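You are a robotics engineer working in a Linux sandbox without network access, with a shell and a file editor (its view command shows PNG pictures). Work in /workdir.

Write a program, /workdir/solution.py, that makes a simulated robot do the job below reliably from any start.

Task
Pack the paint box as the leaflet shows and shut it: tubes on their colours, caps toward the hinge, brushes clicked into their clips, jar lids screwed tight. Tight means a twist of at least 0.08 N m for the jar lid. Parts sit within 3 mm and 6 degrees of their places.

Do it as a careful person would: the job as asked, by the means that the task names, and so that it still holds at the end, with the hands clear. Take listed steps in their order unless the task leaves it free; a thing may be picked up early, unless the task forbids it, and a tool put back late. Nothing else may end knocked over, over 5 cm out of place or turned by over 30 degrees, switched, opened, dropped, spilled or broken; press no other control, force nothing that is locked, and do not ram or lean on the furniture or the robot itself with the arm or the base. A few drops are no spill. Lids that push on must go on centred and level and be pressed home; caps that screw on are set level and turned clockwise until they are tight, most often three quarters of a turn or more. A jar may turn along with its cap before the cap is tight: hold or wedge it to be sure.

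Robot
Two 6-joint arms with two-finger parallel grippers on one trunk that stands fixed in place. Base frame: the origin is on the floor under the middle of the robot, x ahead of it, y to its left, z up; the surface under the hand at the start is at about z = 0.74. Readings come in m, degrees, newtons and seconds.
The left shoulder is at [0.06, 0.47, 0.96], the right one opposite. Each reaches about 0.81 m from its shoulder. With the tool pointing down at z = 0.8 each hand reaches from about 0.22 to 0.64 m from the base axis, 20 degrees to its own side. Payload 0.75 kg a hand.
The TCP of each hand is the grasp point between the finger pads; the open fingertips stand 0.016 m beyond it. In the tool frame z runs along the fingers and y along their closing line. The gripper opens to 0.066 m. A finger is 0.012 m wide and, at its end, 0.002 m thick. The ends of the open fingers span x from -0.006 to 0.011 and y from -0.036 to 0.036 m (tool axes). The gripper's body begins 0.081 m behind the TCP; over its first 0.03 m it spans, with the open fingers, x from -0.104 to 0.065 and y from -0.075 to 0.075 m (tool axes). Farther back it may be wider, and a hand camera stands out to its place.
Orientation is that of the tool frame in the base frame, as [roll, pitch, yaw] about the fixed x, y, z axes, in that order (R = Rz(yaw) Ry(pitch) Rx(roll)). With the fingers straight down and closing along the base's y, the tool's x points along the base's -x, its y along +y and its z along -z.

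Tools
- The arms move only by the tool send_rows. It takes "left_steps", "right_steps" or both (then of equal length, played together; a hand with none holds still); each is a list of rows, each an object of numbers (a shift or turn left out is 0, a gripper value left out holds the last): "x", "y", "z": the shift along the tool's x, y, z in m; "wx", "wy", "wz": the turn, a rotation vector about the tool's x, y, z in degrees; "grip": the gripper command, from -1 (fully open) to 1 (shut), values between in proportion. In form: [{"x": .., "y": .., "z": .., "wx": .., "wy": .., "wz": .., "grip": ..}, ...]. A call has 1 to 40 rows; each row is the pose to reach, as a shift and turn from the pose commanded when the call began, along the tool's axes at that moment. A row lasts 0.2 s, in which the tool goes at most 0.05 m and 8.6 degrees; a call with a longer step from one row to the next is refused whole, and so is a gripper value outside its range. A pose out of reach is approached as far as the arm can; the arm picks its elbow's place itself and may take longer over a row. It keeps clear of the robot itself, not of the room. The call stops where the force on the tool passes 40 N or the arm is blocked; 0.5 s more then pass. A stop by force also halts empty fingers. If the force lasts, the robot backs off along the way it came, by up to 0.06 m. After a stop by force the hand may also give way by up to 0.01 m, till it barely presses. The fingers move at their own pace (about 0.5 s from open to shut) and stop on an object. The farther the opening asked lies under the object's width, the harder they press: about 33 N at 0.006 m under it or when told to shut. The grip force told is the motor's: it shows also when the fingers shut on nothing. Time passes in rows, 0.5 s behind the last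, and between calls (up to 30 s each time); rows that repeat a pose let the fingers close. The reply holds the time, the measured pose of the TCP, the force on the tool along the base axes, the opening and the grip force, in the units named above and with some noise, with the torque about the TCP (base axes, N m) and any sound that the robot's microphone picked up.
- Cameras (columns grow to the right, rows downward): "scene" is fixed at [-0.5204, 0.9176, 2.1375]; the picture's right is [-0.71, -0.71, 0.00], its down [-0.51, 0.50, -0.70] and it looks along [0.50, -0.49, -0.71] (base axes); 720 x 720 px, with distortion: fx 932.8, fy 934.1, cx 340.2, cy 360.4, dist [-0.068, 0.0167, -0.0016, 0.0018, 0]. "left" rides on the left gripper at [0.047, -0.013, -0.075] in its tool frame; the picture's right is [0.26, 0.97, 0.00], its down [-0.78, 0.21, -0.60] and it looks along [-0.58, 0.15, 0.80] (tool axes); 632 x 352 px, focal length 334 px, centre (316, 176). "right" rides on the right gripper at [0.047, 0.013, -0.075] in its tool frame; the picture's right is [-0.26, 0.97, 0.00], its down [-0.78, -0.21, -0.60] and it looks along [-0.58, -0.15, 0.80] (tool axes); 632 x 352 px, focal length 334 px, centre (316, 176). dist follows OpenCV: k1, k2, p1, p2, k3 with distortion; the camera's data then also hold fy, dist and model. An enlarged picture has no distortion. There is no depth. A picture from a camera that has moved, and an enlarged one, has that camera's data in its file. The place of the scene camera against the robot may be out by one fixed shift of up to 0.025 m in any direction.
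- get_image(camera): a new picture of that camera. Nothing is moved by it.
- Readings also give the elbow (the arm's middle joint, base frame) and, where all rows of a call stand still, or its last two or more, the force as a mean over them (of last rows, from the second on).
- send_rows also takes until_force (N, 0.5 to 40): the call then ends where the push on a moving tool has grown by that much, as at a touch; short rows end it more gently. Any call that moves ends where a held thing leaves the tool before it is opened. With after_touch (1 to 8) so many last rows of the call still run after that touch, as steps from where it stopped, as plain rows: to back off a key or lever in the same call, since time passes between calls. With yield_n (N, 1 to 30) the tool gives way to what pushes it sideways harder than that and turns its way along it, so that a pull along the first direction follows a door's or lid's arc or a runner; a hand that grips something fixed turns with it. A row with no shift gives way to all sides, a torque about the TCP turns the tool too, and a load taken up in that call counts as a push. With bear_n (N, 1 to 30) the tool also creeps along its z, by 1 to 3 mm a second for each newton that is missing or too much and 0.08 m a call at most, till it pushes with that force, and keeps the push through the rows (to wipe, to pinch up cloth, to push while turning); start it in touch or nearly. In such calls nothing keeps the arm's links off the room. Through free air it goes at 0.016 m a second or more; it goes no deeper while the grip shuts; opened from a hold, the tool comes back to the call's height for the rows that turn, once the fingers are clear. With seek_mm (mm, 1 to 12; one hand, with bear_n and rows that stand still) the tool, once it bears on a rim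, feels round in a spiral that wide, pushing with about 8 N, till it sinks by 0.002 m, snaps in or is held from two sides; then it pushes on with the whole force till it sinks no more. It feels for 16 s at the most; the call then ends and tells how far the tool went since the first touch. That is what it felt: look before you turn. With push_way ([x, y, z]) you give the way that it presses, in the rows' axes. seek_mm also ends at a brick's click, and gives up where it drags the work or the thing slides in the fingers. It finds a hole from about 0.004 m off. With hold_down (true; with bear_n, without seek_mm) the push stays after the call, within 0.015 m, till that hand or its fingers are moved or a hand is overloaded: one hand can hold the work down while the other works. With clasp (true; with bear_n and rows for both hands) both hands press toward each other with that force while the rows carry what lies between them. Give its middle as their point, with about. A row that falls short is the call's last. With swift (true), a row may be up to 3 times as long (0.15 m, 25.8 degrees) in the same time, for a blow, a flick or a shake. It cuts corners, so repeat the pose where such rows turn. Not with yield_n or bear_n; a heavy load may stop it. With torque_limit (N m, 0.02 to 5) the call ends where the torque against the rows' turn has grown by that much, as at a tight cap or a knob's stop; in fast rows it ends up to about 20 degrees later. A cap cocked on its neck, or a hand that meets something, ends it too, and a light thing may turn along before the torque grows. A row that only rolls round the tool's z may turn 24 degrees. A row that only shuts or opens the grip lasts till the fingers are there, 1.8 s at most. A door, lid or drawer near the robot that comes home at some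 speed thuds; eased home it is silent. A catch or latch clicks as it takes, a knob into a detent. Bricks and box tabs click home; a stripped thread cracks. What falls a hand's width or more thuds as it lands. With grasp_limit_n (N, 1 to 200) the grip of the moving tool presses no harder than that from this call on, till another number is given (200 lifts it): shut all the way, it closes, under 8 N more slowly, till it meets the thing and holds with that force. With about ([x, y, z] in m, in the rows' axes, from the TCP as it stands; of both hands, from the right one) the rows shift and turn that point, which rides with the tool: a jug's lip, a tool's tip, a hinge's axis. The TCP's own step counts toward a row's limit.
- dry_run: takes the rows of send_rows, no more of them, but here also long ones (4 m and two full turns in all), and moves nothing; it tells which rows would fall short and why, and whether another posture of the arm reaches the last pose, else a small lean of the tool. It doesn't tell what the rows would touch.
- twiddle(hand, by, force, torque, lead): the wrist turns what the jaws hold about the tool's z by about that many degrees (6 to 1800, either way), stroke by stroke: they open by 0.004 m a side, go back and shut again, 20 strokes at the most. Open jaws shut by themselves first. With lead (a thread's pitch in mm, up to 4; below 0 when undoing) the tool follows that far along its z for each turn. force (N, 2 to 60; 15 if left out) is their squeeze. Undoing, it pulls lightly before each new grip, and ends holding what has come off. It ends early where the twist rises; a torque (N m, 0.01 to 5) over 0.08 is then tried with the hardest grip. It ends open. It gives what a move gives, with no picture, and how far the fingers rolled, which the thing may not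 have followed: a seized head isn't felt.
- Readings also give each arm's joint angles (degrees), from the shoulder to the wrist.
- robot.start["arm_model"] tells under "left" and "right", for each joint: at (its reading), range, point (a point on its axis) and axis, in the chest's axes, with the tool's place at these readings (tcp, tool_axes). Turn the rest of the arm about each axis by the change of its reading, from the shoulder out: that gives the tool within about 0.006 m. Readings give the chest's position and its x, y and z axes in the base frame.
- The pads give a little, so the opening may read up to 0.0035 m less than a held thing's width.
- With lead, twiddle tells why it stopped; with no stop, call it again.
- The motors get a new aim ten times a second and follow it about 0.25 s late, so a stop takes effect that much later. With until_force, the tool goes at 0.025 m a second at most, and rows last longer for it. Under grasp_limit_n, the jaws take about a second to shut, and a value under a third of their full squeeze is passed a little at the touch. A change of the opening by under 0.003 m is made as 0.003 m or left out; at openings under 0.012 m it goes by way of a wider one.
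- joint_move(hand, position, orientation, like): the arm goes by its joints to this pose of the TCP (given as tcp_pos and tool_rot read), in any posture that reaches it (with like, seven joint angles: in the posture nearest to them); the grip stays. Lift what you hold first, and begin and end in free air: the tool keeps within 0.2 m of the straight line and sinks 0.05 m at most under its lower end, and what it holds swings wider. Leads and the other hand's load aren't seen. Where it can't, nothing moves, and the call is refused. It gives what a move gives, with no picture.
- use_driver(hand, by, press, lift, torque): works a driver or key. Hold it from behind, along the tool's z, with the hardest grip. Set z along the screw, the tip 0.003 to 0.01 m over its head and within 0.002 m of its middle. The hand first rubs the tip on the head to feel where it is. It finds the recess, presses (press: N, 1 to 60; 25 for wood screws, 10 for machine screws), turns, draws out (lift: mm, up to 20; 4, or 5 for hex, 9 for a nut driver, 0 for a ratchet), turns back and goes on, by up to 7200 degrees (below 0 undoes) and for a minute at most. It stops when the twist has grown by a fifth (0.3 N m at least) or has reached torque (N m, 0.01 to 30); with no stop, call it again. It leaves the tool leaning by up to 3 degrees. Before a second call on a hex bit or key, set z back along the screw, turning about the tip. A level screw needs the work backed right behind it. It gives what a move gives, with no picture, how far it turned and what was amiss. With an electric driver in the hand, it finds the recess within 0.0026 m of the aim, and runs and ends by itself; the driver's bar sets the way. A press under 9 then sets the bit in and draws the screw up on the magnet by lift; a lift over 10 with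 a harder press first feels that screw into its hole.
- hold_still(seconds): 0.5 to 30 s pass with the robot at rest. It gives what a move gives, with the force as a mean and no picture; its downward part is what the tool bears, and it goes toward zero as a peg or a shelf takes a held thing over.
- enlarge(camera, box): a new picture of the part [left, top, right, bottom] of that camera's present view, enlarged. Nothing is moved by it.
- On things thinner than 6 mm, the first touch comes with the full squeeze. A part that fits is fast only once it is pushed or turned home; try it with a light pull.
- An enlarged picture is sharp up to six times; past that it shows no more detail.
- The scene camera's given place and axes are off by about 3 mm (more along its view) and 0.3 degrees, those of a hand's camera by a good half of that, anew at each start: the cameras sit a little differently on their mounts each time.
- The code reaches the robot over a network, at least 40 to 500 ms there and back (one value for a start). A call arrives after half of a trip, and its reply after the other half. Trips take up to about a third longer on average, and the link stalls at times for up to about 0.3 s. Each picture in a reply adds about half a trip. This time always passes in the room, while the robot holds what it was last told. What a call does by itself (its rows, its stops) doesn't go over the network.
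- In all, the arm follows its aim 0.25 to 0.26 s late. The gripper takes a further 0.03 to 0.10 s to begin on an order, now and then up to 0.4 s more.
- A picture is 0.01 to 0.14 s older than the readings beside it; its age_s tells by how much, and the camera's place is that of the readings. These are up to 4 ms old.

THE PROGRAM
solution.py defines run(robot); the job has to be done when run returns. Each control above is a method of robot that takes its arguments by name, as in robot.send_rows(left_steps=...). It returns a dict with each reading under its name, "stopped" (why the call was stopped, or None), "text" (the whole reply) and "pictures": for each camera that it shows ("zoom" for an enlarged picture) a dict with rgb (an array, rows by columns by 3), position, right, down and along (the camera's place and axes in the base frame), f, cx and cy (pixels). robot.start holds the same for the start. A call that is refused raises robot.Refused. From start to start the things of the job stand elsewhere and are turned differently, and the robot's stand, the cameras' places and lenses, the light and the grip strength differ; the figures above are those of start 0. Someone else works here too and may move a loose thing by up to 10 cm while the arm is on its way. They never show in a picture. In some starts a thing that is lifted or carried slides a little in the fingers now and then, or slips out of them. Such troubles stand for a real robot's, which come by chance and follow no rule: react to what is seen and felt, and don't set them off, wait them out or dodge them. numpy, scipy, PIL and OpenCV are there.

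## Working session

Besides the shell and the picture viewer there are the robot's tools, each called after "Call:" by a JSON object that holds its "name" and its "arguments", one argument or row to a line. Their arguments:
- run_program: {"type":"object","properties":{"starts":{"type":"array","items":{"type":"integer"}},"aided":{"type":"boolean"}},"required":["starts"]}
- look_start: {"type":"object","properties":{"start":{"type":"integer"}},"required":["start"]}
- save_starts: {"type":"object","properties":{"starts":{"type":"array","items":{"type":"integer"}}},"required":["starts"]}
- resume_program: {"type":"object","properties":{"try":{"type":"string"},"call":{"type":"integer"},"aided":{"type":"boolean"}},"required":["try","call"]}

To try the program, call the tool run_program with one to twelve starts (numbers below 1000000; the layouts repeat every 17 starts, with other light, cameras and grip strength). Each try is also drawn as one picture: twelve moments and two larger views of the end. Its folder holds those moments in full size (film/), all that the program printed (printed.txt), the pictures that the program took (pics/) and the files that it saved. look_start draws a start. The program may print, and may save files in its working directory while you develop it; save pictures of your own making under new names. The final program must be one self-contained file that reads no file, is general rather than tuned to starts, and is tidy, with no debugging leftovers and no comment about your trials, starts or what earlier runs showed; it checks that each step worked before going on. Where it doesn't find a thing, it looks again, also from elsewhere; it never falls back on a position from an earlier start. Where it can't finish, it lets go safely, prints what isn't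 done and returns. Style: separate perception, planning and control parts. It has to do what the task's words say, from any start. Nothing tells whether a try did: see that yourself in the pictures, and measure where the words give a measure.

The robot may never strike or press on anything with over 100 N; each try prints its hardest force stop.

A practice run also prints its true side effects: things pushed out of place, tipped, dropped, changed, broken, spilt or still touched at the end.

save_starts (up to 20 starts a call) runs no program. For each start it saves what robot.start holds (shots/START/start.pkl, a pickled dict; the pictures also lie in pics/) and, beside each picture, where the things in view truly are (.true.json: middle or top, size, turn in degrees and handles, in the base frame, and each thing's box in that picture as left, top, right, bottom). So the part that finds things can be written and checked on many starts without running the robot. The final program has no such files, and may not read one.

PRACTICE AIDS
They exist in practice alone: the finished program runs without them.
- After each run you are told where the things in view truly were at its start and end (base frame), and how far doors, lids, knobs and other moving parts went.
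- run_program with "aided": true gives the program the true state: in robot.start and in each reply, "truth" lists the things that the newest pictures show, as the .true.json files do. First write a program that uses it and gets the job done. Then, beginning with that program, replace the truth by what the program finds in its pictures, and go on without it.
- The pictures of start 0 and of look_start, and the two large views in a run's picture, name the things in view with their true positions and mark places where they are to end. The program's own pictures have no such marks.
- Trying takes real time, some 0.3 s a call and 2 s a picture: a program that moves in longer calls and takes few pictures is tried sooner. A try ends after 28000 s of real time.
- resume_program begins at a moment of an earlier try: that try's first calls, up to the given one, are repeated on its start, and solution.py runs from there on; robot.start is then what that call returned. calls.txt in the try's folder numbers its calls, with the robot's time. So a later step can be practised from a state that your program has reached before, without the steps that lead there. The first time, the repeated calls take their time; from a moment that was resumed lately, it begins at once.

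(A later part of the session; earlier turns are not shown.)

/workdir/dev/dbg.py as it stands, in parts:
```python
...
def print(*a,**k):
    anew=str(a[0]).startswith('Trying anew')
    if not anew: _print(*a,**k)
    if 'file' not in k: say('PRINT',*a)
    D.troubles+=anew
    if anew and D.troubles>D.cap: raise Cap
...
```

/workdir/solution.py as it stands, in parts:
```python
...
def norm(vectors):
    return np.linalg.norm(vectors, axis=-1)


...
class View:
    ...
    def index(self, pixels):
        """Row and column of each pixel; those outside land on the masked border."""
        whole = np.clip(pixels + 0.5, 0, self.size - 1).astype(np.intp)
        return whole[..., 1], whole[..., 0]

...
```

```bash
cd /workdir; for s in $(seq 97 108); do echo "== $s: $(grep -n joint_move runs/058_start$s/calls.txt | tail -1)"; n=$(grep -n joint_move runs/058_start$s/calls.txt | tail -1 | cut -d: -f1); sed -n "$((n+1)),$((n+18))p" runs/058_start$s/calls.txt | awk '{printf "%s:%s ", $1, substr($4,1,4)}'; echo; tail -1 runs/058_start$s/calls.txt; done; head -5 runs/058_start97/calls.txt
```

```text
== 97: 635:635 1454.5 s joint_move
636:get_ 637:enla 638:send 639:get_ 640:send 641:get_ 642:send 643:enla 644:send 645:get_ 646:send 647:enla 648:send 649:send 650:send 651:send 652:send 653:send 
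682 1562.6 s enlarge
== 98: 666:666 1286.0 s joint_move
667:get_ 668:enla 669:send 670:get_ 671:send 672:send 673:get_ 674:send 675:send 676:get_ 677:send 678:get_ 679:send 680:enla 681:send 682:get_ 683:send 684:send 
718 1409.3 s enlarge
== 99: 858:858 1691.8 s joint_move
859:get_ 860:enla 861:send 862:get_ 863:send 864:get_ 865:send 866:enla 867:send 868:get_ 869:send 870:get_ 871:send 872:enla 873:send 874:send 875:send 876:send 
912 1812.2 s send_rows
== 100: 721:721 1330.2 s joint_move
722:get_ 723:enla 724:send 725:get_ 726:send 727:send 728:get_ 729:send 730:enla 731:send 732:get_ 733:send 734:enla 735:send 736:send 737:send 738:send 739:send 
769 1429.9 s enlarge
== 101: 737:737 1353.4 s joint_move
738:get_ 739:enla 740:send 741:get_ 742:send 743:send 744:get_ 745:send 746:send 747:get_ 748:send 749:enla 750:send 751:get_ 752:send 753:enla 754:send 755:send 
786 1456.9 s enlarge
== 102: 676:676 1248.5 s joint_move
677:get_ 678:enla 679:send 680:get_ 681:send 682:send 683:get_ 684:send 685:enla 686:send 687:get_ 688:send 689:enla 690:send 691:send 692:send 693:send 694:send 
724 1352.8 s enlarge
== 103: 772:772 1440.5 s joint_move
773:get_ 774:enla 775:send 776:get_ 777:send 778:send 779:get_ 780:send 781:enla 782:send 783:get_ 784:send 785:enla 786:send 787:send 788:send 789:send 790:send 
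820 1542.4 s enlarge
== 104: 762:762 1551.6 s joint_move
763:get_ 764:enla 765:send 766:get_ 767:send 768:get_ 769:send 770:send 771:get_ 772:send 773:enla 774:send 775:get_ 776:send 777:enla 778:send 779:send 780:send 
810 1665.7 s enlarge
== 105: 732:732 1290.3 s joint_move
733:get_ 734:enla 735:send 736:get_ 737:send 738:send 739:get_ 740:send 741:enla 742:send 743:get_ 744:send 745:enla 746:send 747:send 748:send 749:send 750:send 
780 1384.2 s enlarge
== 106: 665:665 1188.3 s joint_move
666:get_ 667:enla 668:send 669:get_ 670:send 671:get_ 672:send 673:enla 674:send 675:get_ 676:send 677:send 678:enla 679:send 680:send 681:send 682:send 683:send 
713 1295.0 s enlarge
== 107: 709:709 1417.3 s joint_move
710:get_ 711:enla 712:send 713:get_ 714:send 715:get_ 716:send 717:enla 718:send 719:get_ 720:send 721:enla 722:send 723:send 724:send 725:send 726:send 727:send 
755 1517.7 s enlarge
== 108: 916:916 1649.8 s joint_move
917:get_ 918:enla 919:send 920:get_ 921:send 922:get_ 923:send 924:send 925:get_ 926:send 927:enla 928:send 929:get_ 930:send 931:enla 932:send 933:send 934:send 
965 1754.8 s enlarge
1 1.1 s joint_move
2 10.1 s send_rows
3 11.2 s send_rows
4 12.3 s joint_move
5 21.3 s send_rows
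```

```bash
cd /workdir; grep -n "seat" src/25_things.py src/10_shapes.py | head -20; cat > dev/probe.py <<'EOF'
import numpy as np
COL = ["white", "yellow", "orange", "red", "purple", "blue", "green"]
def run(robot):
    things = {}
    for reply in (robot.start, robot.get_image(camera="scene")):
        for t in reply.get("truth") or []:
            things[(t["name"], tuple(t["centre"]))] = t
    things = list(things.values())
    box = [t for t in things if t["name"] == "paint box"][0]
    a = np.radians(box["yaw"]); R = np.array([[np.cos(a), -np.sin(a)], [np.sin(a), np.cos(a)]])
    origin = np.array(box["centre"][:2]) * 1e3 + R @ (0, 10.7)
    print("box", box["centre"], box["yaw"])
    for t in things:
        n = t["name"]; p = R.T @ (np.array(t["centre"][:2]) * 1e3 - origin)
        if n.endswith("tube"): seats, period = [(-125 + 33 * COL.index(n.split()[0]), -50.8)], 90
        elif n.endswith("paint brush"): seats, period = [(-27, dict(red=26.1, blue=53.1, black=80.1)[n.split()[0]])], 90
        elif n in ("wax jar", "jar lid"): seats, period = [(117, -67), (117, -14)], 90
        elif n == "tack tin": seats, period = [(117, 55)], 90
        else: continue
        d = min((p - s for s in seats), key=np.linalg.norm)
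        turn = (t["yaw"] - box["yaw"] + period / 2) % period - period / 2
        print(f"{n:20s} off {d[0]:5.1f} {d[1]:5.1f} = {np.linalg.norm(d):.1f} z {t['centre'][2]*1e3:.0f} turn {turn:.0f} tilt {t['tilt']}")
EOF
cp dev/probe.py solution.py
```

```text
src/25_things.py:15:    seat: np.ndarray = None
```

Call:
{"name": "resume_program", "arguments": {
  "try": "058_start108",
  "call": 931,
  "aided": true
}}

```text
start 108: the program ran to its end; ended at 1697 s after 1 calls; force stops 1, the hardest at 40 N; side effects: none; picture: runs/059_start108/film.png
truly, at the start (base frame, m): paint box middle [0.526, -0.043, 0.758], turned 91.0 degrees; white paint tube middle [0.485, 0.179, 0.749], turned 145.0 degrees; yellow paint tube middle [0.268, 0.076, 0.749], turned 176.0 degrees; orange paint tube middle [0.679, 0.295, 0.749], turned 105.0 degrees; red paint tube middle [0.317, 0.188, 0.749], turned 111.0 degrees; purple paint tube middle [0.406, 0.473, 0.749], turned 7.0 degrees; blue paint tube middle [0.492, 0.297, 0.749], turned -136.0 degrees; green paint tube middle [0.335, 0.346, 0.749], turned -71.0 degrees; wax jar middle [0.386, -0.562, 0.758], turned 105.0 degrees; wax jar middle [0.513, -0.474, 0.758], turned -96.0 degrees; tack tin middle [0.511, -0.403, 0.759], turned -52.0 degrees; red paint brush middle [0.515, -0.321, 0.756], turned -10.0 degrees; blue paint brush middle [0.526, -0.255, 0.756], turned -10.0 degrees; black paint brush middle [0.521, -0.288, 0.757], turned -10.0 degrees; jar lid middle [0.37, -0.348, 0.745], turned -89.0 degrees; paint box lid middle [0.357, -0.047, 0.879], turned to 105.0 degrees (shut 0.0, open 105.0)
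truly, at the end (base frame, m): paint box middle [0.356, 0.035, 0.758], turned -93.0 degrees; white paint tube middle [0.324, 0.163, 0.757], turned -91.0 degrees; yellow paint tube middle [0.321, 0.129, 0.757], turned -93.0 degrees; orange paint tube middle [0.319, 0.095, 0.757], turned -93.0 degrees; red paint tube middle [0.318, 0.063, 0.757], turned -93.0 degrees; purple paint tube middle [0.317, 0.031, 0.757], turned -93.0 degrees; blue paint tube middle [0.315, -0.002, 0.757], turned -93.0 degrees; green paint tube middle [0.312, -0.036, 0.757], turned -93.0 degrees; wax jar middle [0.347, -0.082, 0.766], turned 86.0 degrees; wax jar middle [0.295, -0.079, 0.766], turned 178.0 degrees; tack tin middle [0.417, -0.085, 0.767], turned 87.0 degrees; red paint brush middle [0.395, 0.06, 0.765], turned -93.0 degrees; blue paint brush middle [0.422, 0.059, 0.766], turned -93.0 degrees; black paint brush middle [0.449, 0.057, 0.766], turned -93.0 degrees; jar lid middle [0.295, -0.079, 0.782], turned -167.0 degrees; jar lid middle [0.347, -0.082, 0.782], turned 178.0 degrees
truly, parts that move: paint box lid turns from 0 (shut) to 105 (open) degrees: 105 at the start, 105 to 105 on the way, 105 at the end
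box [0.356, 0.035, 0.758] -93.0
white paint tube     off  -1.1   1.4 = 1.8 z 757 turn 2 tilt 0
yellow paint tube    off  -0.0   0.2 = 0.2 z 757 turn 0 tilt 0
orange paint tube    off   1.0   0.0 = 1.0 z 757 turn 0 tilt 0
red paint tube       off   0.0   0.7 = 0.7 z 757 turn 0 tilt 0
purple paint tube    off  -1.0   1.4 = 1.7 z 757 turn 0 tilt 0
blue paint tube      off  -0.9   1.1 = 1.4 z 757 turn 0 tilt 0
green paint tube     off   0.2  -0.1 = 0.2 z 757 turn 0 tilt 0
wax jar              off   0.3   0.4 = 0.5 z 766 turn -1 tilt 0
wax jar              off   0.0   1.3 = 1.4 z 766 turn 1 tilt 0
tack tin             off  -0.4   1.5 = 1.5 z 767 turn 0 tilt 0
red paint brush      off  -0.0   0.8 = 0.8 z 765 turn 0 tilt 0
blue paint brush     off  -0.4   0.9 = 1.0 z 766 turn 0 tilt 2
black paint brush    off   0.2   0.9 = 0.9 z 766 turn 0 tilt 0
jar lid              off   0.0   1.3 = 1.4 z 782 turn 16 tilt 0
jar lid              off   0.3   0.4 = 0.5 z 782 turn 1 tilt 0
```

```bash
cd /workdir; cp tmp/final.py solution.py
```

```text
(no output)
```

```bash
cd /workdir; cmp solution.py tmp/final.py && echo restored; cat src/20_vision.py | sed -n 1,200p; grep -n "def in_seat" -A14 solution.py; grep -n "def finds_seated" -A25 solution.py; grep -n "def see_box" -A32 solution.py; grep -n "def is_down" -A12 solution.py
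```

```text
restored

# ======================================================================================
# Perception: pictures, and fitting shapes to them
# ======================================================================================

PALETTE = np.array(list(COLOURS.values()), float)
COLOUR = {name: index for index, name in enumerate(COLOURS)}
MOUNT = {side: pose((47.1, -12.4 * s, -75.2), turn(Z * (90 - 14.84 * s)) @ turn(X * -36.62))
         for side, s in zip(SIDES, (1, -1))}


def tint_of(rgb):
    """Two numbers for the hue and strength of a colour, and one for its brightness."""
    return np.log(rgb + 14.0) @ np.array([[0.707, 0.408, 0.333], [-0.707, 0.408, 0.333], [0, -0.816, 0.333]], rgb.dtype)


def cast_into(eye, rays, bodies):
    """Depth, colour, normal and body (-1: the table) that each ray meets first; bodies are (shape, pose)."""
    depth = np.minimum((TABLE - eye[2]) / np.minimum(rays[:, 2], -1e-6), 1e5)
    colour, body, normal = np.full(len(rays), COLOUR["table"]), np.full(len(rays), -1), np.tile(Z, (len(rays), 1))
    for index, (shape, frame) in enumerate(bodies):
        near = np.flatnonzero(norm(np.cross(rays, frame[:3, 3] - eye)) < shape.radius)
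        if len(near):
            far, paint, facing = shape.cast(apply(inverse(frame), eye), rays[near] @ frame[:3, :3])
            hit = far < depth[near]
            depth[near[hit]], colour[near[hit]], body[near[hit]] = far[hit], paint[hit], index
            normal[near[hit]] = facing[hit] @ frame[:3, :3].T
    return depth, colour, normal, body


def shaded(colour, normal):
    return PALETTE[colour] * (0.66 + 0.34 * np.clip(normal[:, 2:], 0, 1))


class View:
    """A picture with its camera's pose and a mask of the pixels that the robot doesn't hide."""

    def __init__(self, picture, camera):
        self.rgb = np.asarray(picture["rgb"], np.float32)
        self.camera, self.focal = camera, float(picture["f"])
        self.centre = np.array([picture["cx"], picture["cy"]], float) - 0.5
        self.size = np.array(self.rgb.shape[1::-1])
        self.free = np.zeros(self.rgb.shape[:2], np.uint8)
        self.free[3:-3, 3:-3] = 1
        self.gain, self.odds = np.ones(3, np.float32), None
        self.side = self.tool = self.box = None

    @property
    def eye(self):
        return self.camera[:3, 3]

    def project(self, points):
        local = (points - self.eye) @ self.camera[:3, :3]
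        return local[..., :2] / np.maximum(local[..., 2:], 3.0) * self.focal + self.centre

    def rays(self, pixels):
        return unit(np.c_[(pixels - self.centre) / self.focal, np.ones(len(pixels))] @ self.camera[:3, :3].T)

    def on_level(self, pixels, height):
        rays = self.rays(pixels)
        return self.eye + rays * ((height - self.eye[2]) / np.minimum(rays[:, 2:], -1e-3))

    def index(self, pixels):
        """Row and column of each pixel; those outside land on the masked border."""
        whole = np.clip(pixels + 0.5, 0, self.size - 1).astype(np.intp)
        return whole[..., 1], whole[..., 0]

    def shows(self, points):
        return self.free[self.index(self.project(points))] > 0

    def hide_fingers(self, tool, opening):
        for points, s in itertools.product((FINGER_LINES.reshape(-1, 3), FINGER_ROOT), (1, -1)):
            if points is not FINGER_ROOT:
                points = np.r_[points, [(19, 5, -36), (-21, 24, -40)]]
            pixels = self.project(apply(tool, (points + Y * opening / 2) * (1, s, 1)))
            outline = cv2.convexHull(pixels.astype(np.int32))
            cv2.fillConvexPoly(self.free, outline, 0)
            cv2.polylines(self.free, [outline], True, 0, 7)

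    def hide_balls(self, balls):
        depth = (balls[:, :3] - self.eye) @ self.camera[:3, 2]
        for pixel, radius, far in zip(self.project(balls[:, :3]), balls[:, 3], depth):
            if far > 60:
                cv2.circle(self.free, tuple(map(int, pixel)), int((radius + 12) * self.focal / far), 0, -1)

    def balance(self, world):
        """Takes out exposure and colour cast by the table and the wood in view."""
        pixels = grid(*(np.linspace(8, size - 8, 26) for size in self.size))
        pixels = pixels[self.free[self.index(pixels)] > 0]
        rays = self.rays(pixels)
        depth, colour, normal, _ = cast_into(self.eye, rays, world.bodies())
        known = world.on_table(self.eye + rays * depth[:, None]) & (colour <= COLOUR["floor"])
        if known.sum() >= 12:
            ratios = np.log(shaded(colour, normal) / (self.rgb[self.index(pixels)] + 1))[known]
            brightness = ratios.mean(1, keepdims=True)
            cast = np.clip(np.median(ratios - brightness, axis=0), -0.25, 0.25)
            self.gain = np.exp(np.median(brightness) + cast).astype(np.float32)

    def likeness(self):
        """For each pixel and colour of the palette, how well they agree (0 to 1)."""
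        if self.odds is None:
            tints = tint_of(cv2.GaussianBlur(self.rgb, (0, 0), 0.8) * self.gain)
            misfit = np.empty((len(PALETTE),) + self.free.shape, np.float32)
            for index, tint in enumerate(tint_of(PALETTE)):
                strength = norm(tint[:2])
                hue = unit(tint[:2] + 1e-6)
                axes = np.array([[*hue, 0], [-hue[1], hue[0], 0], [0, 0, 1]])
                spread = (0.08 + 0.17 * strength, 0.07 + 0.08 * strength, 0.45)
                misfit[index] = (((tints - tint.astype(np.float32)) @ (axes.T / spread).astype(np.float32)) ** 2).sum(2)
            self.odds = np.exp(-0.25 * (misfit - np.minimum(misfit.min(0), 8)))
        return self.odds


@dataclass
class Outline:
    """Points on the edges of a shape that should show, in its own frame, and what to expect across them.
    The edges of a paper label aren't sure to show, as the metal round it may shine as brightly."""
    points: np.ndarray
    across: np.ndarray
    contrast: np.ndarray
    sure: np.ndarray


def outline_of(view, shape, frame, others):
    start, end, first, second = shape.edges.transpose(1, 0, 2)
    sight = apply(inverse(frame), view.eye) - start
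    front, back = (sight * first).sum(1) > 0, (sight * second).sum(1) > 0
    useful = (front != back) | (front & ((first * second).sum(1) < 0.5))
    start, end = start[useful], end[useful]
    marks = np.r_[0, np.cumsum(norm(end - start))]
    spacing = max(4 * norm(frame[:3, 3] - view.eye) / view.focal, marks[-1] / 5000)
    along = np.arange(spacing / 2, marks[-1], spacing)
    edge = np.searchsorted(marks, along) - 1
    tangent = unit(end - start)[edge]
    points = start[edge] + tangent * (along - marks[edge])[:, None]
    shown = np.flatnonzero(view.shows(apply(frame, points)))
    shown = shown[::len(shown) // 1500 + 1]
    points, tangent = points[shown], tangent[shown]

    bodies = [(shape, frame)] + others
    sight = apply(frame, points) - view.eye
    pixels = view.project(apply(frame, points))
    run = view.project(apply(frame, points + 0.1 * tangent)) - pixels
    across = unit(run[:, ::-1] * (-1, 1))
    seen = cast_into(view.eye, unit(sight), bodies)[0] > norm(sight) - 1.0
    points, pixels, across = points[seen], pixels[seen], across[seen]
    sides = [cast_into(view.eye, view.rays(pixels + s * 1.2 * across), bodies) for s in (-1, 1)]
    before, after = (shaded(colour, normal) for _, colour, normal, _ in sides)
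    contrast, grey = after - before, unit(after + before)
    telling = contrast - 0.65 * grey * (contrast * grey).sum(1, keepdims=True)
    good = ((norm(contrast) > 48) | (norm(telling) > 30)) & ((sides[0][3] == 0) | (sides[1][3] == 0))
    good &= (sides[0][1] != sides[1][1]) | (sides[0][1] == COLOUR["wood"])
    for _, colour, _, _ in sides:
        good &= ~np.isin(colour, (COLOUR["print"], COLOUR["brass"], COLOUR["brown"]))
    hue = (tint_of(after) - tint_of(before))[:, :2]
    hue = unit(hue) * (norm(hue) > 0.2)[:, None]
    sure = (sides[0][1] != COLOUR["paper"]) & (sides[1][1] != COLOUR["paper"])
    return Outline(points[good], across[good], np.c_[unit(telling), hue][good], sure[good])


def edge_profiles(view, pixels, across, contrast, reach):
    """The strength of the expected edge at each half pixel across it, by its contrast in colour or, where a
    shadow upsets that, in hue alone. The robot's pixels count as none."""
    offsets = np.arange(-reach - 1.5, reach + 1.6, 0.5)
    line = pixels[:, None] + across[:, None] * offsets[:, None]
    side = (across[:, ::-1] * (-1, 1))[:, None]
    colours = sum(cv2.remap(view.rgb, (line + s * side).astype(np.float32), None, cv2.INTER_LINEAR,
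                            borderMode=cv2.BORDER_REPLICATE) for s in (-1.2, 0, 1.2)) * view.gain / 3
    colours = np.concatenate([colours, 55 * tint_of(colours)[..., :2]], axis=2)
    slope = 2 * ndimage.gaussian_filter1d(colours, 1.6, axis=1, order=1, mode="nearest")
    matches = []
    for part, least in ((slice(0, 3), 0.45), (slice(3, 5), 0.8)):
        matching = (slope[..., part] * contrast[:, None, part]).sum(2)
        matches.append(matching * np.clip(matching / (norm(slope[..., part]) + 1e-6) / least, 0, 1))
    return offsets, np.maximum(*matches) * view.free[view.index(line)]


def strongest(offsets, profiles, reach):
    """Where each profile has its best peak, near ones preferred, and how strong that is."""
    inner = profiles[:, 1:-1]
    peaks = (inner >= profiles[:, :-2]) & (inner > profiles[:, 2:])
    worth = np.sqrt(np.maximum(inner, 0)) * peaks * np.exp(-0.5 * (offsets[1:-1] / reach) ** 2)
    rows, best = np.arange(len(profiles)), worth.argmax(1) + 1
    before, peak, after = (profiles[rows, best + step] for step in (-1, 0, 1))
    finer = 0.25 * (before - after) / np.minimum(before - 2 * peak + after, -1e-6)
    return offsets[best] + np.clip(finer, -0.3, 0.3), peak * (worth.max(1) > 0)


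def edge_rates(view, frame, points, across):
    """How many pixels each edge point goes across its edge for a unit of each of the six motions."""
    local = apply(inverse(view.camera) @ frame, points)
    push = np.c_[across, -(across * local[:, :2]).sum(1) / local[:, 2]] * view.focal / local[:, 2:]
    push = push @ view.camera[:3, :3].T @ frame[:3, :3]
    return np.c_[push, np.radians(np.cross(points, push))]


def firm_rates(view, frame, outline):
    """The edge rates, but an edge that runs almost along x or y tells nothing of the place along that axis."""
    rates = edge_rates(view, frame, outline.points, outline.across)
    rates[:, :2] *= np.abs(rates[:, :2]) > 0.13 * norm(rates[:, :3])[:, None]
1044:def in_seat(thing):
1045-    """Whether a thing has been seen in its seat: with room to spare at first, within bounds at a later look
1046-    or after many tries."""
1047-    if thing.in_box is None or thing.doubt > 8:
1048-        return False
1049-    off = inverse(thing.seat) @ thing.in_box
1050-    x, y, z = off[:3, 3]
1051-    if thing.kind == "lid":
1052-        return math.hypot(x, y) < 3 and z < 5
1053-    distance, angle, tilt = (2.6, 4.5, 6) if thing.tries < MANY_TRIES else (3.2, 6, 181)
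1054-    if thing.kind == "tube":
1055-        x, y = x + 0.25, np.clip(y + 0.25, *TUBE_PLAY)
1056-        distance += 0.4 if thing.packed else -0.6 * (thing.tries < 5)
1057-    turned = abs(wrap(yaw_of(off), thing.period))
1058-    return math.hypot(x, y) < distance and z < 3 and turned < angle and tilt_of(off) < tilt
1414:    def finds_seated(self, view, part):
1415-        """Whether a part is seen where it belongs; if not, its known pose stays as it was."""
1416-        before = copy.copy(part)
1417-        shows = part.in_box is not None and self.share_shown(view, part, part.pose) > 0.5
1418-        if shows and self.see(view, part) and in_seat(part):
1419-            return True
1420-        part.pose, part.in_box, part.doubt = before.pose, before.in_box, before.doubt
1421-        return False
1422-
1423-    def is_down(self, view, lid):
1424-        """Whether a lid is seen at the lower end of its jar's thread."""
1425-        guess = view.box @ shifted(lid.seat, -Z * THREAD_LENGTH / 2)
1426-        fit = fit_edges(view, lid.shape, guess, spread_of((0.4, 0.4, 4, 0.2, 0.2, 0.1)), self.world.bodies(lid))
1427-        return fit.support > 0.6 and apply(inverse(view.box), fit.pose[:3, 3])[2] < LID_TIGHT + 1.5
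1428-
1429-    def see_held(self, view, thing, held):
1430-        """The pose of a held thing in the tool frame, None if it doesn't show. It may have slid, sunk or turned."""
1431-        others = self.world.bodies(thing)
1432-        axes, slack = held[:3, :3].T, np.abs(held[:3, :3].T @ (7, 0, 0)) * (1, 1, 0)
1433-        if thing.period == 1:
1434-            slack = (4, 4, 0)
1435-        deep = 0.4 if thing.kind == "brush" else 1.5
1436-        cases = [(0, (1.5, 0.5, 0.4, 0.2, 0.2, 0.7), None, 0), (0, (5, 0.5, deep, 0.2, 0.6, 0.7), slack, 0.015)]
1437-        depths = (0, 6, 11) if thing.kind in POCKETED else (0,)
1438-        cases += [(sunk, (5, 0.7, 2, 0.5, 5, 2), slack, 0.1) for sunk in depths]
1439-        fits = [fit_edges(view, thing.shape, view.tool @ shifted(held, Z * sunk), spread_of(sigmas, axes), others, far)
1241:    def see_box(self, view):
1242-        """Whether the box is found in a hand's view; then view.box is its pose as this view has it."""
1243-        world, calibration, joints = self.world, self.calibration, self.link.joints(view.side)
1244-        spread, guess = calibration.box_spread(view.side, joints), calibration.box
1245-        reach = 3 * np.sqrt(np.diag(spread))[[0, 1, 5]]
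1246-        if max(reach[:2]) > 12 or reach[2] > 5:
1247-            others = [(part.shape, part.pose) for part in world.known() if part.in_box is None]
1248-            _, guess = match_colours(view, world.box, guess, reach, others)
1249-            _, guess = match_colours(view, world.box, guess, (12.1, 12.1, 8.1), others, 1 / 3)
1250-        fit = fit_edges(view, BOX, guess, 3 * spread + spread_of((1.5, 1.5, 0.5, 0.15, 0.15, 0.4)),
1251-                        world.bodies(world.box), np.clip(reach, (2.5, 2.5, 1), (9, 9, 4)))
1252-        if fit.support < 0.66 or fit.count < 50:
1253-            return False
1254-        if not calibration.learn(view.side, joints, fit):
1255-            calibration.loosen_box(10, 3)
1256-            if not calibration.learn(view.side, joints, fit):
1257-                return False
1258-        world.put_box(calibration.box)
1259-        self.hands_saw_box = True
1260-        tool = calibration.tool(view.side, joints)
1261-        view.box = tool @ inverse(view.tool) @ fit.pose
1262-        view.tool, view.camera = tool, tool @ calibration.mount[view.side]
1263-        return True
1264-
1265-    def rate(self, view, thing, guess, spread, slack):
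1266-        """How well edges and colours agree on the thing near the guess (0 if they don't), and its pose.
1267-        Spread and slack count along level axes."""
1268-        others, lean = self.world.bodies(thing), inverse(levelled(guess)) @ guess
1269-        shape = thing.shape.turned(lean[:3, :3])
1270-        fit = fit_edges(view, shape, levelled(guess), spread, others, slack)
1271-        if (beyond := self.world.overrun(thing, fit.pose)) > 2.5:
1272-            guess = shifted(fit.pose, -beyond * self.world.box.pose[:3, 1])
1273-            fit = fit_edges(view, shape, guess, spread_of((2, 0.5, 0.1, 0.2, 0.2, 2)), others)
1423:    def is_down(self, view, lid):
1424-        """Whether a lid is seen at the lower end of its jar's thread."""
1425-        guess = view.box @ shifted(lid.seat, -Z * THREAD_LENGTH / 2)
1426-        fit = fit_edges(view, lid.shape, guess, spread_of((0.4, 0.4, 4, 0.2, 0.2, 0.1)), self.world.bodies(lid))
1427-        return fit.support > 0.6 and apply(inverse(view.box), fit.pose[:3, 3])[2] < LID_TIGHT + 1.5
1428-
1429-    def see_held(self, view, thing, held):
1430-        """The pose of a held thing in the tool frame, None if it doesn't show. It may have slid, sunk or turned."""
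1431-        others = self.world.bodies(thing)
1432-        axes, slack = held[:3, :3].T, np.abs(held[:3, :3].T @ (7, 0, 0)) * (1, 1, 0)
1433-        if thing.period == 1:
1434-            slack = (4, 4, 0)
1435-        deep = 0.4 if thing.kind == "brush" else 1.5
```

```bash
cd /workdir; sed -n 1,60p src/25_things.py; grep -n "^class World" -A75 solution.py; cat runs/058_start108/pics/977_right.json; grep -n "def hand_view" -A22 solution.py
```

```text
@dataclass(eq=False)
class Thing:
    """Something on the table. Its pose is None till it is found; doubt is how far off that pose may be."""
    kind: str
    colour: str
    shape: Shape
    height: float
    period: float
    steps: tuple
    pose: np.ndarray = None
    doubt: float = math.inf
    last: np.ndarray = None
    seat: np.ndarray = None
    in_box: np.ndarray = None
    tries: int = 0
    packed: bool = False
    strokes: int = 0
    tight: bool = False

    def __str__(self):
        return f"{self.colour} {self.kind}" if self.kind in ("tube", "brush") else self.kind


def new_thing(kind, colour=None):
    """A thing with the height of its middle over what it lies on, its symmetry and its search steps."""
    if kind == "tube":
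        return Thing(kind, colour, tube_shape(colour), 9.3, 360, (3.5, 5, 10))
    if kind == "brush":
        return Thing(kind, colour, brush_shape(colour), BRUSH_RADIUS[colour], 360, (7, 2.5, 3))
    return Thing(kind, *{"jar": ("amber", JAR, 18, 90, (4, 4, 15)), "tin": ("metal", TIN, 19, 180, (4, 4, 15)),
                         "lid": ("black", LID, 5, 1, (3, 3, 1)), "rest": ("white", REST, 0, 180, (5, 5, 6)),
                         "box": ("wood", OPEN_BOX, 0, 360, (12, 12, 8))}[kind])


def resting_roll(thing):
    """The roll that a tube has come to rest at; nought for other things."""
    roll = roll_of(thing.pose) if thing.kind == "tube" and thing.pose is not None else 0
    return min(RESTING_ROLLS, key=lambda each: abs(wrap(each - roll)))


SCATTER = (np.arange(1, 601)[:, None] * np.array([0.8191725, 0.6710436, 0.5497005])) % 1


def colour_scores(view, thing, frame, shifts, others):
    """How well the picture's colours fit the thing at each shift, and what share of it shows there."""
    shape, own = thing.shape, COLOUR[thing.colour]
    low, high = shape.corners.min(0), shape.corners.max(0)
    rim = np.array([1, 1, 0]) * max(6.0, 0.25 * shape.half[:2].min())
    aims = apply(frame, low - rim + SCATTER[:600 if shape.radius > 80 else 300] * (high - low + 2 * rim))
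    rays = unit(aims - view.eye)
    depth, colour, _, body = cast_into(view.eye, rays, [(shape, frame)])
    points = np.where(body[:, None] == 0, view.eye + rays * depth[:, None], aims)
    whole = ((body == 0) & (colour != COLOUR["print"])).sum()
    far, behind, _, _ = cast_into(view.eye, rays, others)
    keep = (colour != COLOUR["print"]) & (far > norm(points - view.eye) - 4)
    points, colour, behind, inside = points[keep], colour[keep], behind[keep], body[keep] == 0
    rows, columns = view.index(view.project(points.astype(np.float32) + shifts[:, None]))
    free = view.free[rows, columns]
915:class World:
916-    """What is known of the table and the things on it."""
917-
918-    def __init__(self):
919-        self.calibration = Calibration()
920-        self.box, self.rest = new_thing("box"), new_thing("rest")
921-        self.cover = COVER_OPEN
922-        self.tubes = [new_thing("tube", colour) for colour in TUBE_COLOURS]
923-        self.brushes = [new_thing("brush", colour) for colour in BRUSH_RADIUS]
924-        self.tin = new_thing("tin")
925-        self.jars = [new_thing("jar"), new_thing("jar")]
926-        self.lids = [new_thing("lid"), new_thing("lid")]
927-        self.parts = self.tubes + self.brushes + [self.tin] + self.jars + self.lids
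928-        for tube, x in zip(self.tubes, SLOT_X):
929-            tube.seat = pose((x, -50.8, 17.5))
930-        for brush, y in zip(self.brushes, CLIP_Y):
931-            brush.seat = pose((-27, y, 21 + BRUSH_RADIUS[brush.colour]))
932-        for part, (x, y, _) in zip(self.jars + [self.tin], POCKETS):
933-            part.seat = pose((x, y, FLOOR + part.height))
934-        for lid, (x, y, _) in zip(self.lids, POCKETS):
935-            lid.seat = pose((x, y, LID_TIGHT + THREAD_LENGTH))
936-        self.clear = np.zeros(CELLS.shape[:2], bool)
937-        self.clutter = ~self.clear
938-        self.edge, self.sightings = 215.0, np.zeros((2, len(CELLS)))
939-        self.unseen = self.on_table(CELLS).astype(float)
940-
941-    def on_table(self, points, margin=0.0):
942-        """Whether points lie over the part of the table that the arms can work on, or within a margin of it."""
943-        x, y = points[..., 0], points[..., 1]
944-        return (x > self.edge - margin) & (x < max(730.0, self.edge + 440) + margin) & (np.abs(y) < 620 + margin)
945-
946-    def note_table(self, shown, bare):
947-        """The table's near edge is the nearest row of cells in which a good share has shown its colour."""
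948-        self.sightings += np.array([shown, bare])[..., np.abs(CELLS[0, :, 1]) < 600].sum(2)
949-        rows = ndimage.binary_opening(self.sightings[1] > 0.25 * self.sightings[0] + 10, np.ones(6))
950-        if rows.any():
951-            self.edge = CELLS[rows.argmax(), 0, 0]
952-        if self.sightings[0, max(rows.argmax() - 5, 0)] > 60:
953-            self.unseen[CELLS[..., 0] < self.edge + 10] = 0
954-        self.mark_clear(bare | (footprint_distance(OPEN_BOX, self.box.pose, CELLS) < 50))
955-
956-    def put_box(self, frame):
957-        self.box.pose = frame
958-        for part in self.parts:
959-            if part.in_box is not None:
960-                part.pose = frame @ part.in_box
961-
962-    def put(self, thing, frame, doubt=math.inf):
963-        """Notes a thing's pose (None: it is lost). What lies in the box moves with it from then on."""
964-        thing.last = thing.last if thing.pose is None else thing.pose
965-        thing.pose, thing.doubt, thing.in_box = frame, doubt, None
966-        thing.packed &= frame is not None
967-        if frame is not None and (np.abs(apply(inverse(self.box.pose), frame[:3, 3])[:2]) < BOX_HALF).all():
968-            thing.in_box = inverse(self.box.pose) @ frame
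969-        elif doubt < 15:
970-            near = footprint_distance(thing.shape, frame, CELLS) < 24
971-            self.unseen[near] = 0
972-            self.mark_clear(near)
973-
974-    def put_in_hand(self, thing, frame):
975-        thing.pose, thing.doubt, thing.in_box, thing.packed, thing.strokes = frame, math.inf, None, False, 0
976-
977-    def mark_clear(self, cells):
978-        """Clutter is what has never been seen to be bare table or to lie by a known thing."""
979-        self.clear |= cells
980-        self.clutter = ndimage.binary_opening(~self.clear & (CELLS[..., 0] > self.edge + 20), np.ones((7, 7)))
981-
982-    def put_rest(self):
983-        """The rest lies under the brushes, with the middle one over its middle."""
984-        frames = np.array([brush.pose for brush in self.brushes if brush.doubt < 15])
985-        if len(frames) == 3 and all(norm(frames[:, :3, 3] - frames[:, :3, 3].mean(0)) < 45):
986-            self.put(self.rest, level_pose(*frames[:, :2, 3].mean(0), TABLE, yaw_of(frames.sum(0))), 5)
987-
988-    def places_beside(self, thing, level):
989-        """For a brush, the free notches of the rest beside another brush that lies on it."""
990-        lying = [brush.pose for brush in self.brushes if brush.pose is not None and brush.in_box is None]
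{"position": [0.2699, 0.0044, 1.0186], "right": [0.1598, -0.987, -0.0154], "down": [-0.9872, -0.1599, 0.0052], "along": [-0.0076, 0.0143, -0.9999], "f": 333.7, "cx": 316.0, "cy": 176.0, "age_s": 0.023}1128:    def hand_view(self, side):
1129-        tool = self.calibration.tool(side, self.link.joints(side))
1130-        view = View(self.link.picture(side), tool @ self.calibration.mount[side])
1131-        view.side, view.tool = side, tool
1132-        view.hide_fingers(tool, self.link.opening(side))
1133-        view.hide_balls(self.robot_balls(SIDES[side == "left"]))
1134-        view.balance(self.world)
1135-        return view
1136-
1137-    def scene_view(self, middle, radius):
1138-        """An enlarged picture, from the fixed camera, of the table round a place."""
1139-        overview = self.overview()
1140-        ring = np.array([turn(Z * angle) @ (radius, 0, z) for angle, z in grid(range(0, 360, 45), (0, 150))])
1141-        pixels = overview.project(ring + (*middle[:2], TABLE))
1142-        size = min(np.ptp(pixels, axis=0).max(), overview.size.min())
1143-        corner = np.clip((pixels.min(0) + pixels.max(0) - size) / 2, 0, overview.size - size)
1144-        picture = self.link.enlarged("scene", np.r_[corner, corner + size])
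1145-        view = View(picture, shifted(camera_of(picture), self.scene_shift))
1146-        for side in SIDES:
1147-            view.hide_balls(self.robot_balls(side))
1148-        view.balance(self.world)
1149-        return view
1150-
```

```bash
cd /workdir; sed -n 200,290p src/20_vision.py; grep -n "def match_colours" -A28 solution.py; grep -n "def camera_of" -A8 solution.py; grep -n "def bodies" -A12 solution.py; grep -n "def spread_of" -A8 solution.py; grep -n "TUBE_PLAY" solution.py
```

```text
    rates[:, :2] *= np.abs(rates[:, :2]) > 0.13 * norm(rates[:, :3])[:, None]
    return rates


@dataclass
class Fit:
    """A pose found in a picture, the share and number of edge points that support it, and its covariance."""
    pose: np.ndarray
    support: float = 0.0
    count: int = 0
    spread: np.ndarray = None


def best_shift(view, frame, outline, slack):
    """The shift along x and y and the turn about z, within the slack, that best lines the edges up."""
    rates = firm_rates(view, frame, outline)[:, [0, 1, 5]]
    typical = np.percentile(np.abs(rates), 97, axis=0) + 1e-6
    tries = grid(*(np.linspace(-far, far, 2 * int(min(far * rate / 1.5, most)) + 1) * (far * rate >= 1.5)
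                   for far, rate, most in zip(slack, typical, (12, 12, 5))))
    pick = slice(None, None, len(rates) // 300 + 1)
    moves = tries @ rates[pick].T
    reach = min(math.ceil(np.abs(moves).max()), 70)
    pixels = view.project(apply(frame, outline.points[pick]))
    offsets, profiles = edge_profiles(view, pixels, outline.across[pick], outline.contrast[pick], reach)
    worth = ndimage.gaussian_filter1d(ndimage.maximum_filter1d(np.tanh(profiles / 12), 3, axis=1), 2, axis=1)
    columns = np.clip(np.round((moves - offsets[0]) * 2).astype(int), 0, len(offsets) - 1)
    scores = worth[np.arange(len(worth)), columns].mean(1) - 0.02 * ((tries / (np.array(slack) + 1e-6)) ** 2).sum(1)
    x, y, yaw = tries[scores.argmax()]
    return frame @ level_pose(x, y, 0, yaw)


def spread_of(sigmas, axes=np.eye(3)):
    """The covariance of shifts along and turns about the given axes."""
    both = np.kron(np.eye(2), axes)
    return both @ np.diag(np.square(sigmas)) @ both.T


def fit_edges(view, shape, guess, spread, others=(), slack=None):
    """Fits a shape's edges. The spread is the covariance of the guess, in the shape's own axes."""
    frame, others, prior = guess, list(others), np.linalg.inv(spread)
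    outline = outline_of(view, shape, frame, others)
    if slack is not None and len(outline.points) >= 8:
        frame = best_shift(view, frame, outline, slack)
    for reach, afresh in ((7, slack is not None), (4, False), (3, True), (2, False)):
        if afresh:
            outline = outline_of(view, shape, frame, others)
        if len(outline.points) < 8:
            return Fit(guess)
        pixels = view.project(apply(frame, outline.points))
        offsets, strength = strongest(*edge_profiles(view, pixels, outline.across, outline.contrast, reach), reach)
        found = pixels + outline.across * offsets[:, None]
        trust = np.clip((strength - 2) / 6, 0, 1) * min(1.0, 150 / len(pixels)) / 1.5
        for _ in range(4):
            miss = ((found - view.project(apply(frame, outline.points))) * outline.across).sum(1)
            rates = firm_rates(view, frame, outline)
            weighted = rates.T * trust / (1 + (miss / (0.35 * reach)) ** 2)
            weight = weighted @ rates
            pull = weighted @ miss - prior @ six_of(inverse(guess) @ frame)
            frame = frame @ motion(np.linalg.solve(weight + prior, pull))
    agree = (np.abs(miss) < 1.6) & (strength > 3)
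    return Fit(frame, agree.sum() / max((agree | outline.sure).sum(), 1), len(miss), np.linalg.inv(weight + prior))


def fit_mount(picture, side, opening):
    """The pose of a hand's camera in the tool frame, from the outlines of its fingers, and the share that agree."""
    view = View(picture, MOUNT[side])
    points, ways, spans = [], [], ((0.06, 0.42), (0.05, 0.7), (0.25, 0.75))
    for s, ((start, end), span) in itertools.product((1, -1), zip(FINGER_LINES, spans)):
        shares = np.linspace(*span, 20 if span[0] < 0.2 else 8)[:, None]
        points.append((start + shares * (end - start) + Y * opening / 2) * (1, s, 1))
        run = np.diff(view.project(points[-1][[0, -1]]), axis=0)[0]
        way = unit(run[::-1] * (-1, 1))
        inside = view.project(np.array([0, s * (opening / 2 + 7), -8]))
        ways.append(np.tile(way * np.sign(way @ (view.project(points[-1][0]) - inside)), (len(shares), 1)))
    points, ways, frame = np.concatenate(points), np.concatenate(ways), np.eye(4)
    view.rgb, brighter = np.minimum(view.rgb, 130), np.tile((0.577, 0.577, 0.577, 0, 0), (len(points), 1))
    for reach in (24, 16, 9, 5, 3):
        pixels = view.project(apply(frame, points))
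        offsets, profiles = edge_profiles(view, pixels, ways, brighter, reach)
        behind = view.rgb[view.index(pixels[:, None] + ways[:, None] * (offsets[:, None] - 4))].mean(2)
        offsets, strength = strongest(offsets, profiles * (behind < 85), reach)
        found = pixels + ways * offsets[:, None]
        for _ in range(5):
            miss = ((found - view.project(apply(frame, points))) * ways).sum(1)
            rates = edge_rates(view, frame, points, ways)[:, :3]
            weighted = rates.T * (strength > 4) / (1 + (miss / (0.2 * reach)) ** 2)
            pull = weighted @ miss - 0.3 * frame[:3, 3]
            frame = shifted(frame, np.linalg.solve(weighted @ rates + 0.3 * np.eye(3), pull))
    return inverse(frame) @ MOUNT[side], float(np.mean((np.abs(miss) < 0.8) & (strength > 4)))
766:def match_colours(view, thing, frame, reach, others=(), finer=1.0):
767-    """The best pose within reach (x, y, turn) of the frame by colours alone, with its score."""
768-    best, steps = (0.0, frame), np.array(thing.steps) * finer
769-    axes = [np.arange(-(far // step), far // step + 1) * step for far, step in zip(reach, steps)]
770-    for yaw in axes[2][np.abs(axes[2]) <= thing.period / 2]:
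771-        turned = frame @ level_pose(0, 0, 0, yaw)
772-        shifts = (grid(*axes[:2]) @ turned[:3, :2].T).astype(np.float32)
773-        scores, shares = colour_scores(view, thing, turned, shifts, list(others))
774-        scores = scores * np.clip(0.3 + 1.2 * shares, 0, 1)
775-        if scores.max() > best[0]:
776-            best = (float(scores.max()), shifted(turned, shifts[scores.argmax()]))
777-    return best
778-
779-
780-def label_roll(view, frame):
781-    """How far a tube has rolled, by the side along which its label and print make light and dark alternate;
782-    180 if its top is bare, and None if the view doesn't tell."""
783-    frame, angles = levelled(frame), np.arange(-64, 65, 4.0)
784-    normals = np.sin(np.radians(angles))[:, None, None] * X + np.cos(np.radians(angles))[:, None, None] * Z
785-    points = apply(frame, 9.5 * normals + np.outer(np.arange(5, 27.5, 0.5), Y))
786-    facing = ((normals @ frame[:3, :3].T) * unit(view.eye - points)).sum(2) > 0.45
787-    shown = (view.shows(points) & facing).all(1)
788-    light = tint_of(cv2.remap(view.rgb, view.project(points).astype(np.float32), None, cv2.INTER_LINEAR))[..., 2]
789-    marked = np.abs(light - ndimage.gaussian_filter1d(light, 4, axis=1, mode="nearest")).mean(1) * shown
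790-    worth = ndimage.uniform_filter1d(marked, 7, mode="constant")
791-    if shown[np.abs(angles) <= 36].mean() < 0.85:
792-        return None
793-    if worth.max() < 0.038:
794-        return 180 if worth.max() < 0.031 else None
1445:def camera_of(picture):
1446-    axes = Rotation.from_matrix(np.c_[picture["right"], picture["down"], picture["along"]]).as_matrix()
1447-    return pose(1000 * np.array(picture["position"]), axes)
1448-
1449-# ======================================================================================
1450-# Planning
1451-# ======================================================================================
1452-
1453-TALL = 240.0
1031:    def bodies(self, *skipped):
1032-        """The shape and pose of all that is known."""
1033-        bodies = [(thing.shape, thing.pose) for thing in self.known(*skipped)]
1034-        if self.box.pose is not None:
1035-            bodies.append((COVER, self.box.pose @ cover_at(self.cover)))
1036-            if self.box not in skipped:
1037-                bodies.append((BOX, self.box.pose))
1038-        return bodies
1039-
1040-
1041-MANY_TRIES = 13
1042-
1043-
631:def spread_of(sigmas, axes=np.eye(3)):
632-    """The covariance of shifts along and turns about the given axes."""
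633-    both = np.kron(np.eye(2), axes)
634-    return both @ np.diag(np.square(sigmas)) @ both.T
635-
636-
637-def fit_edges(view, shape, guess, spread, others=(), slack=None):
638-    """Fits a shape's edges. The spread is the covariance of the guess, in the shape's own axes."""
639-    frame, others, prior = guess, list(others), np.linalg.inv(spread)
203:TUBE_PLAY = (-2.4, 3.0)
1009:        return (y - TUBE_PLAY[1]) * (thing.kind == "tube" and abs(x) < 7 and y < 15 and z < 2)
1055:        x, y = x + 0.25, np.clip(y + 0.25, *TUBE_PLAY)
```

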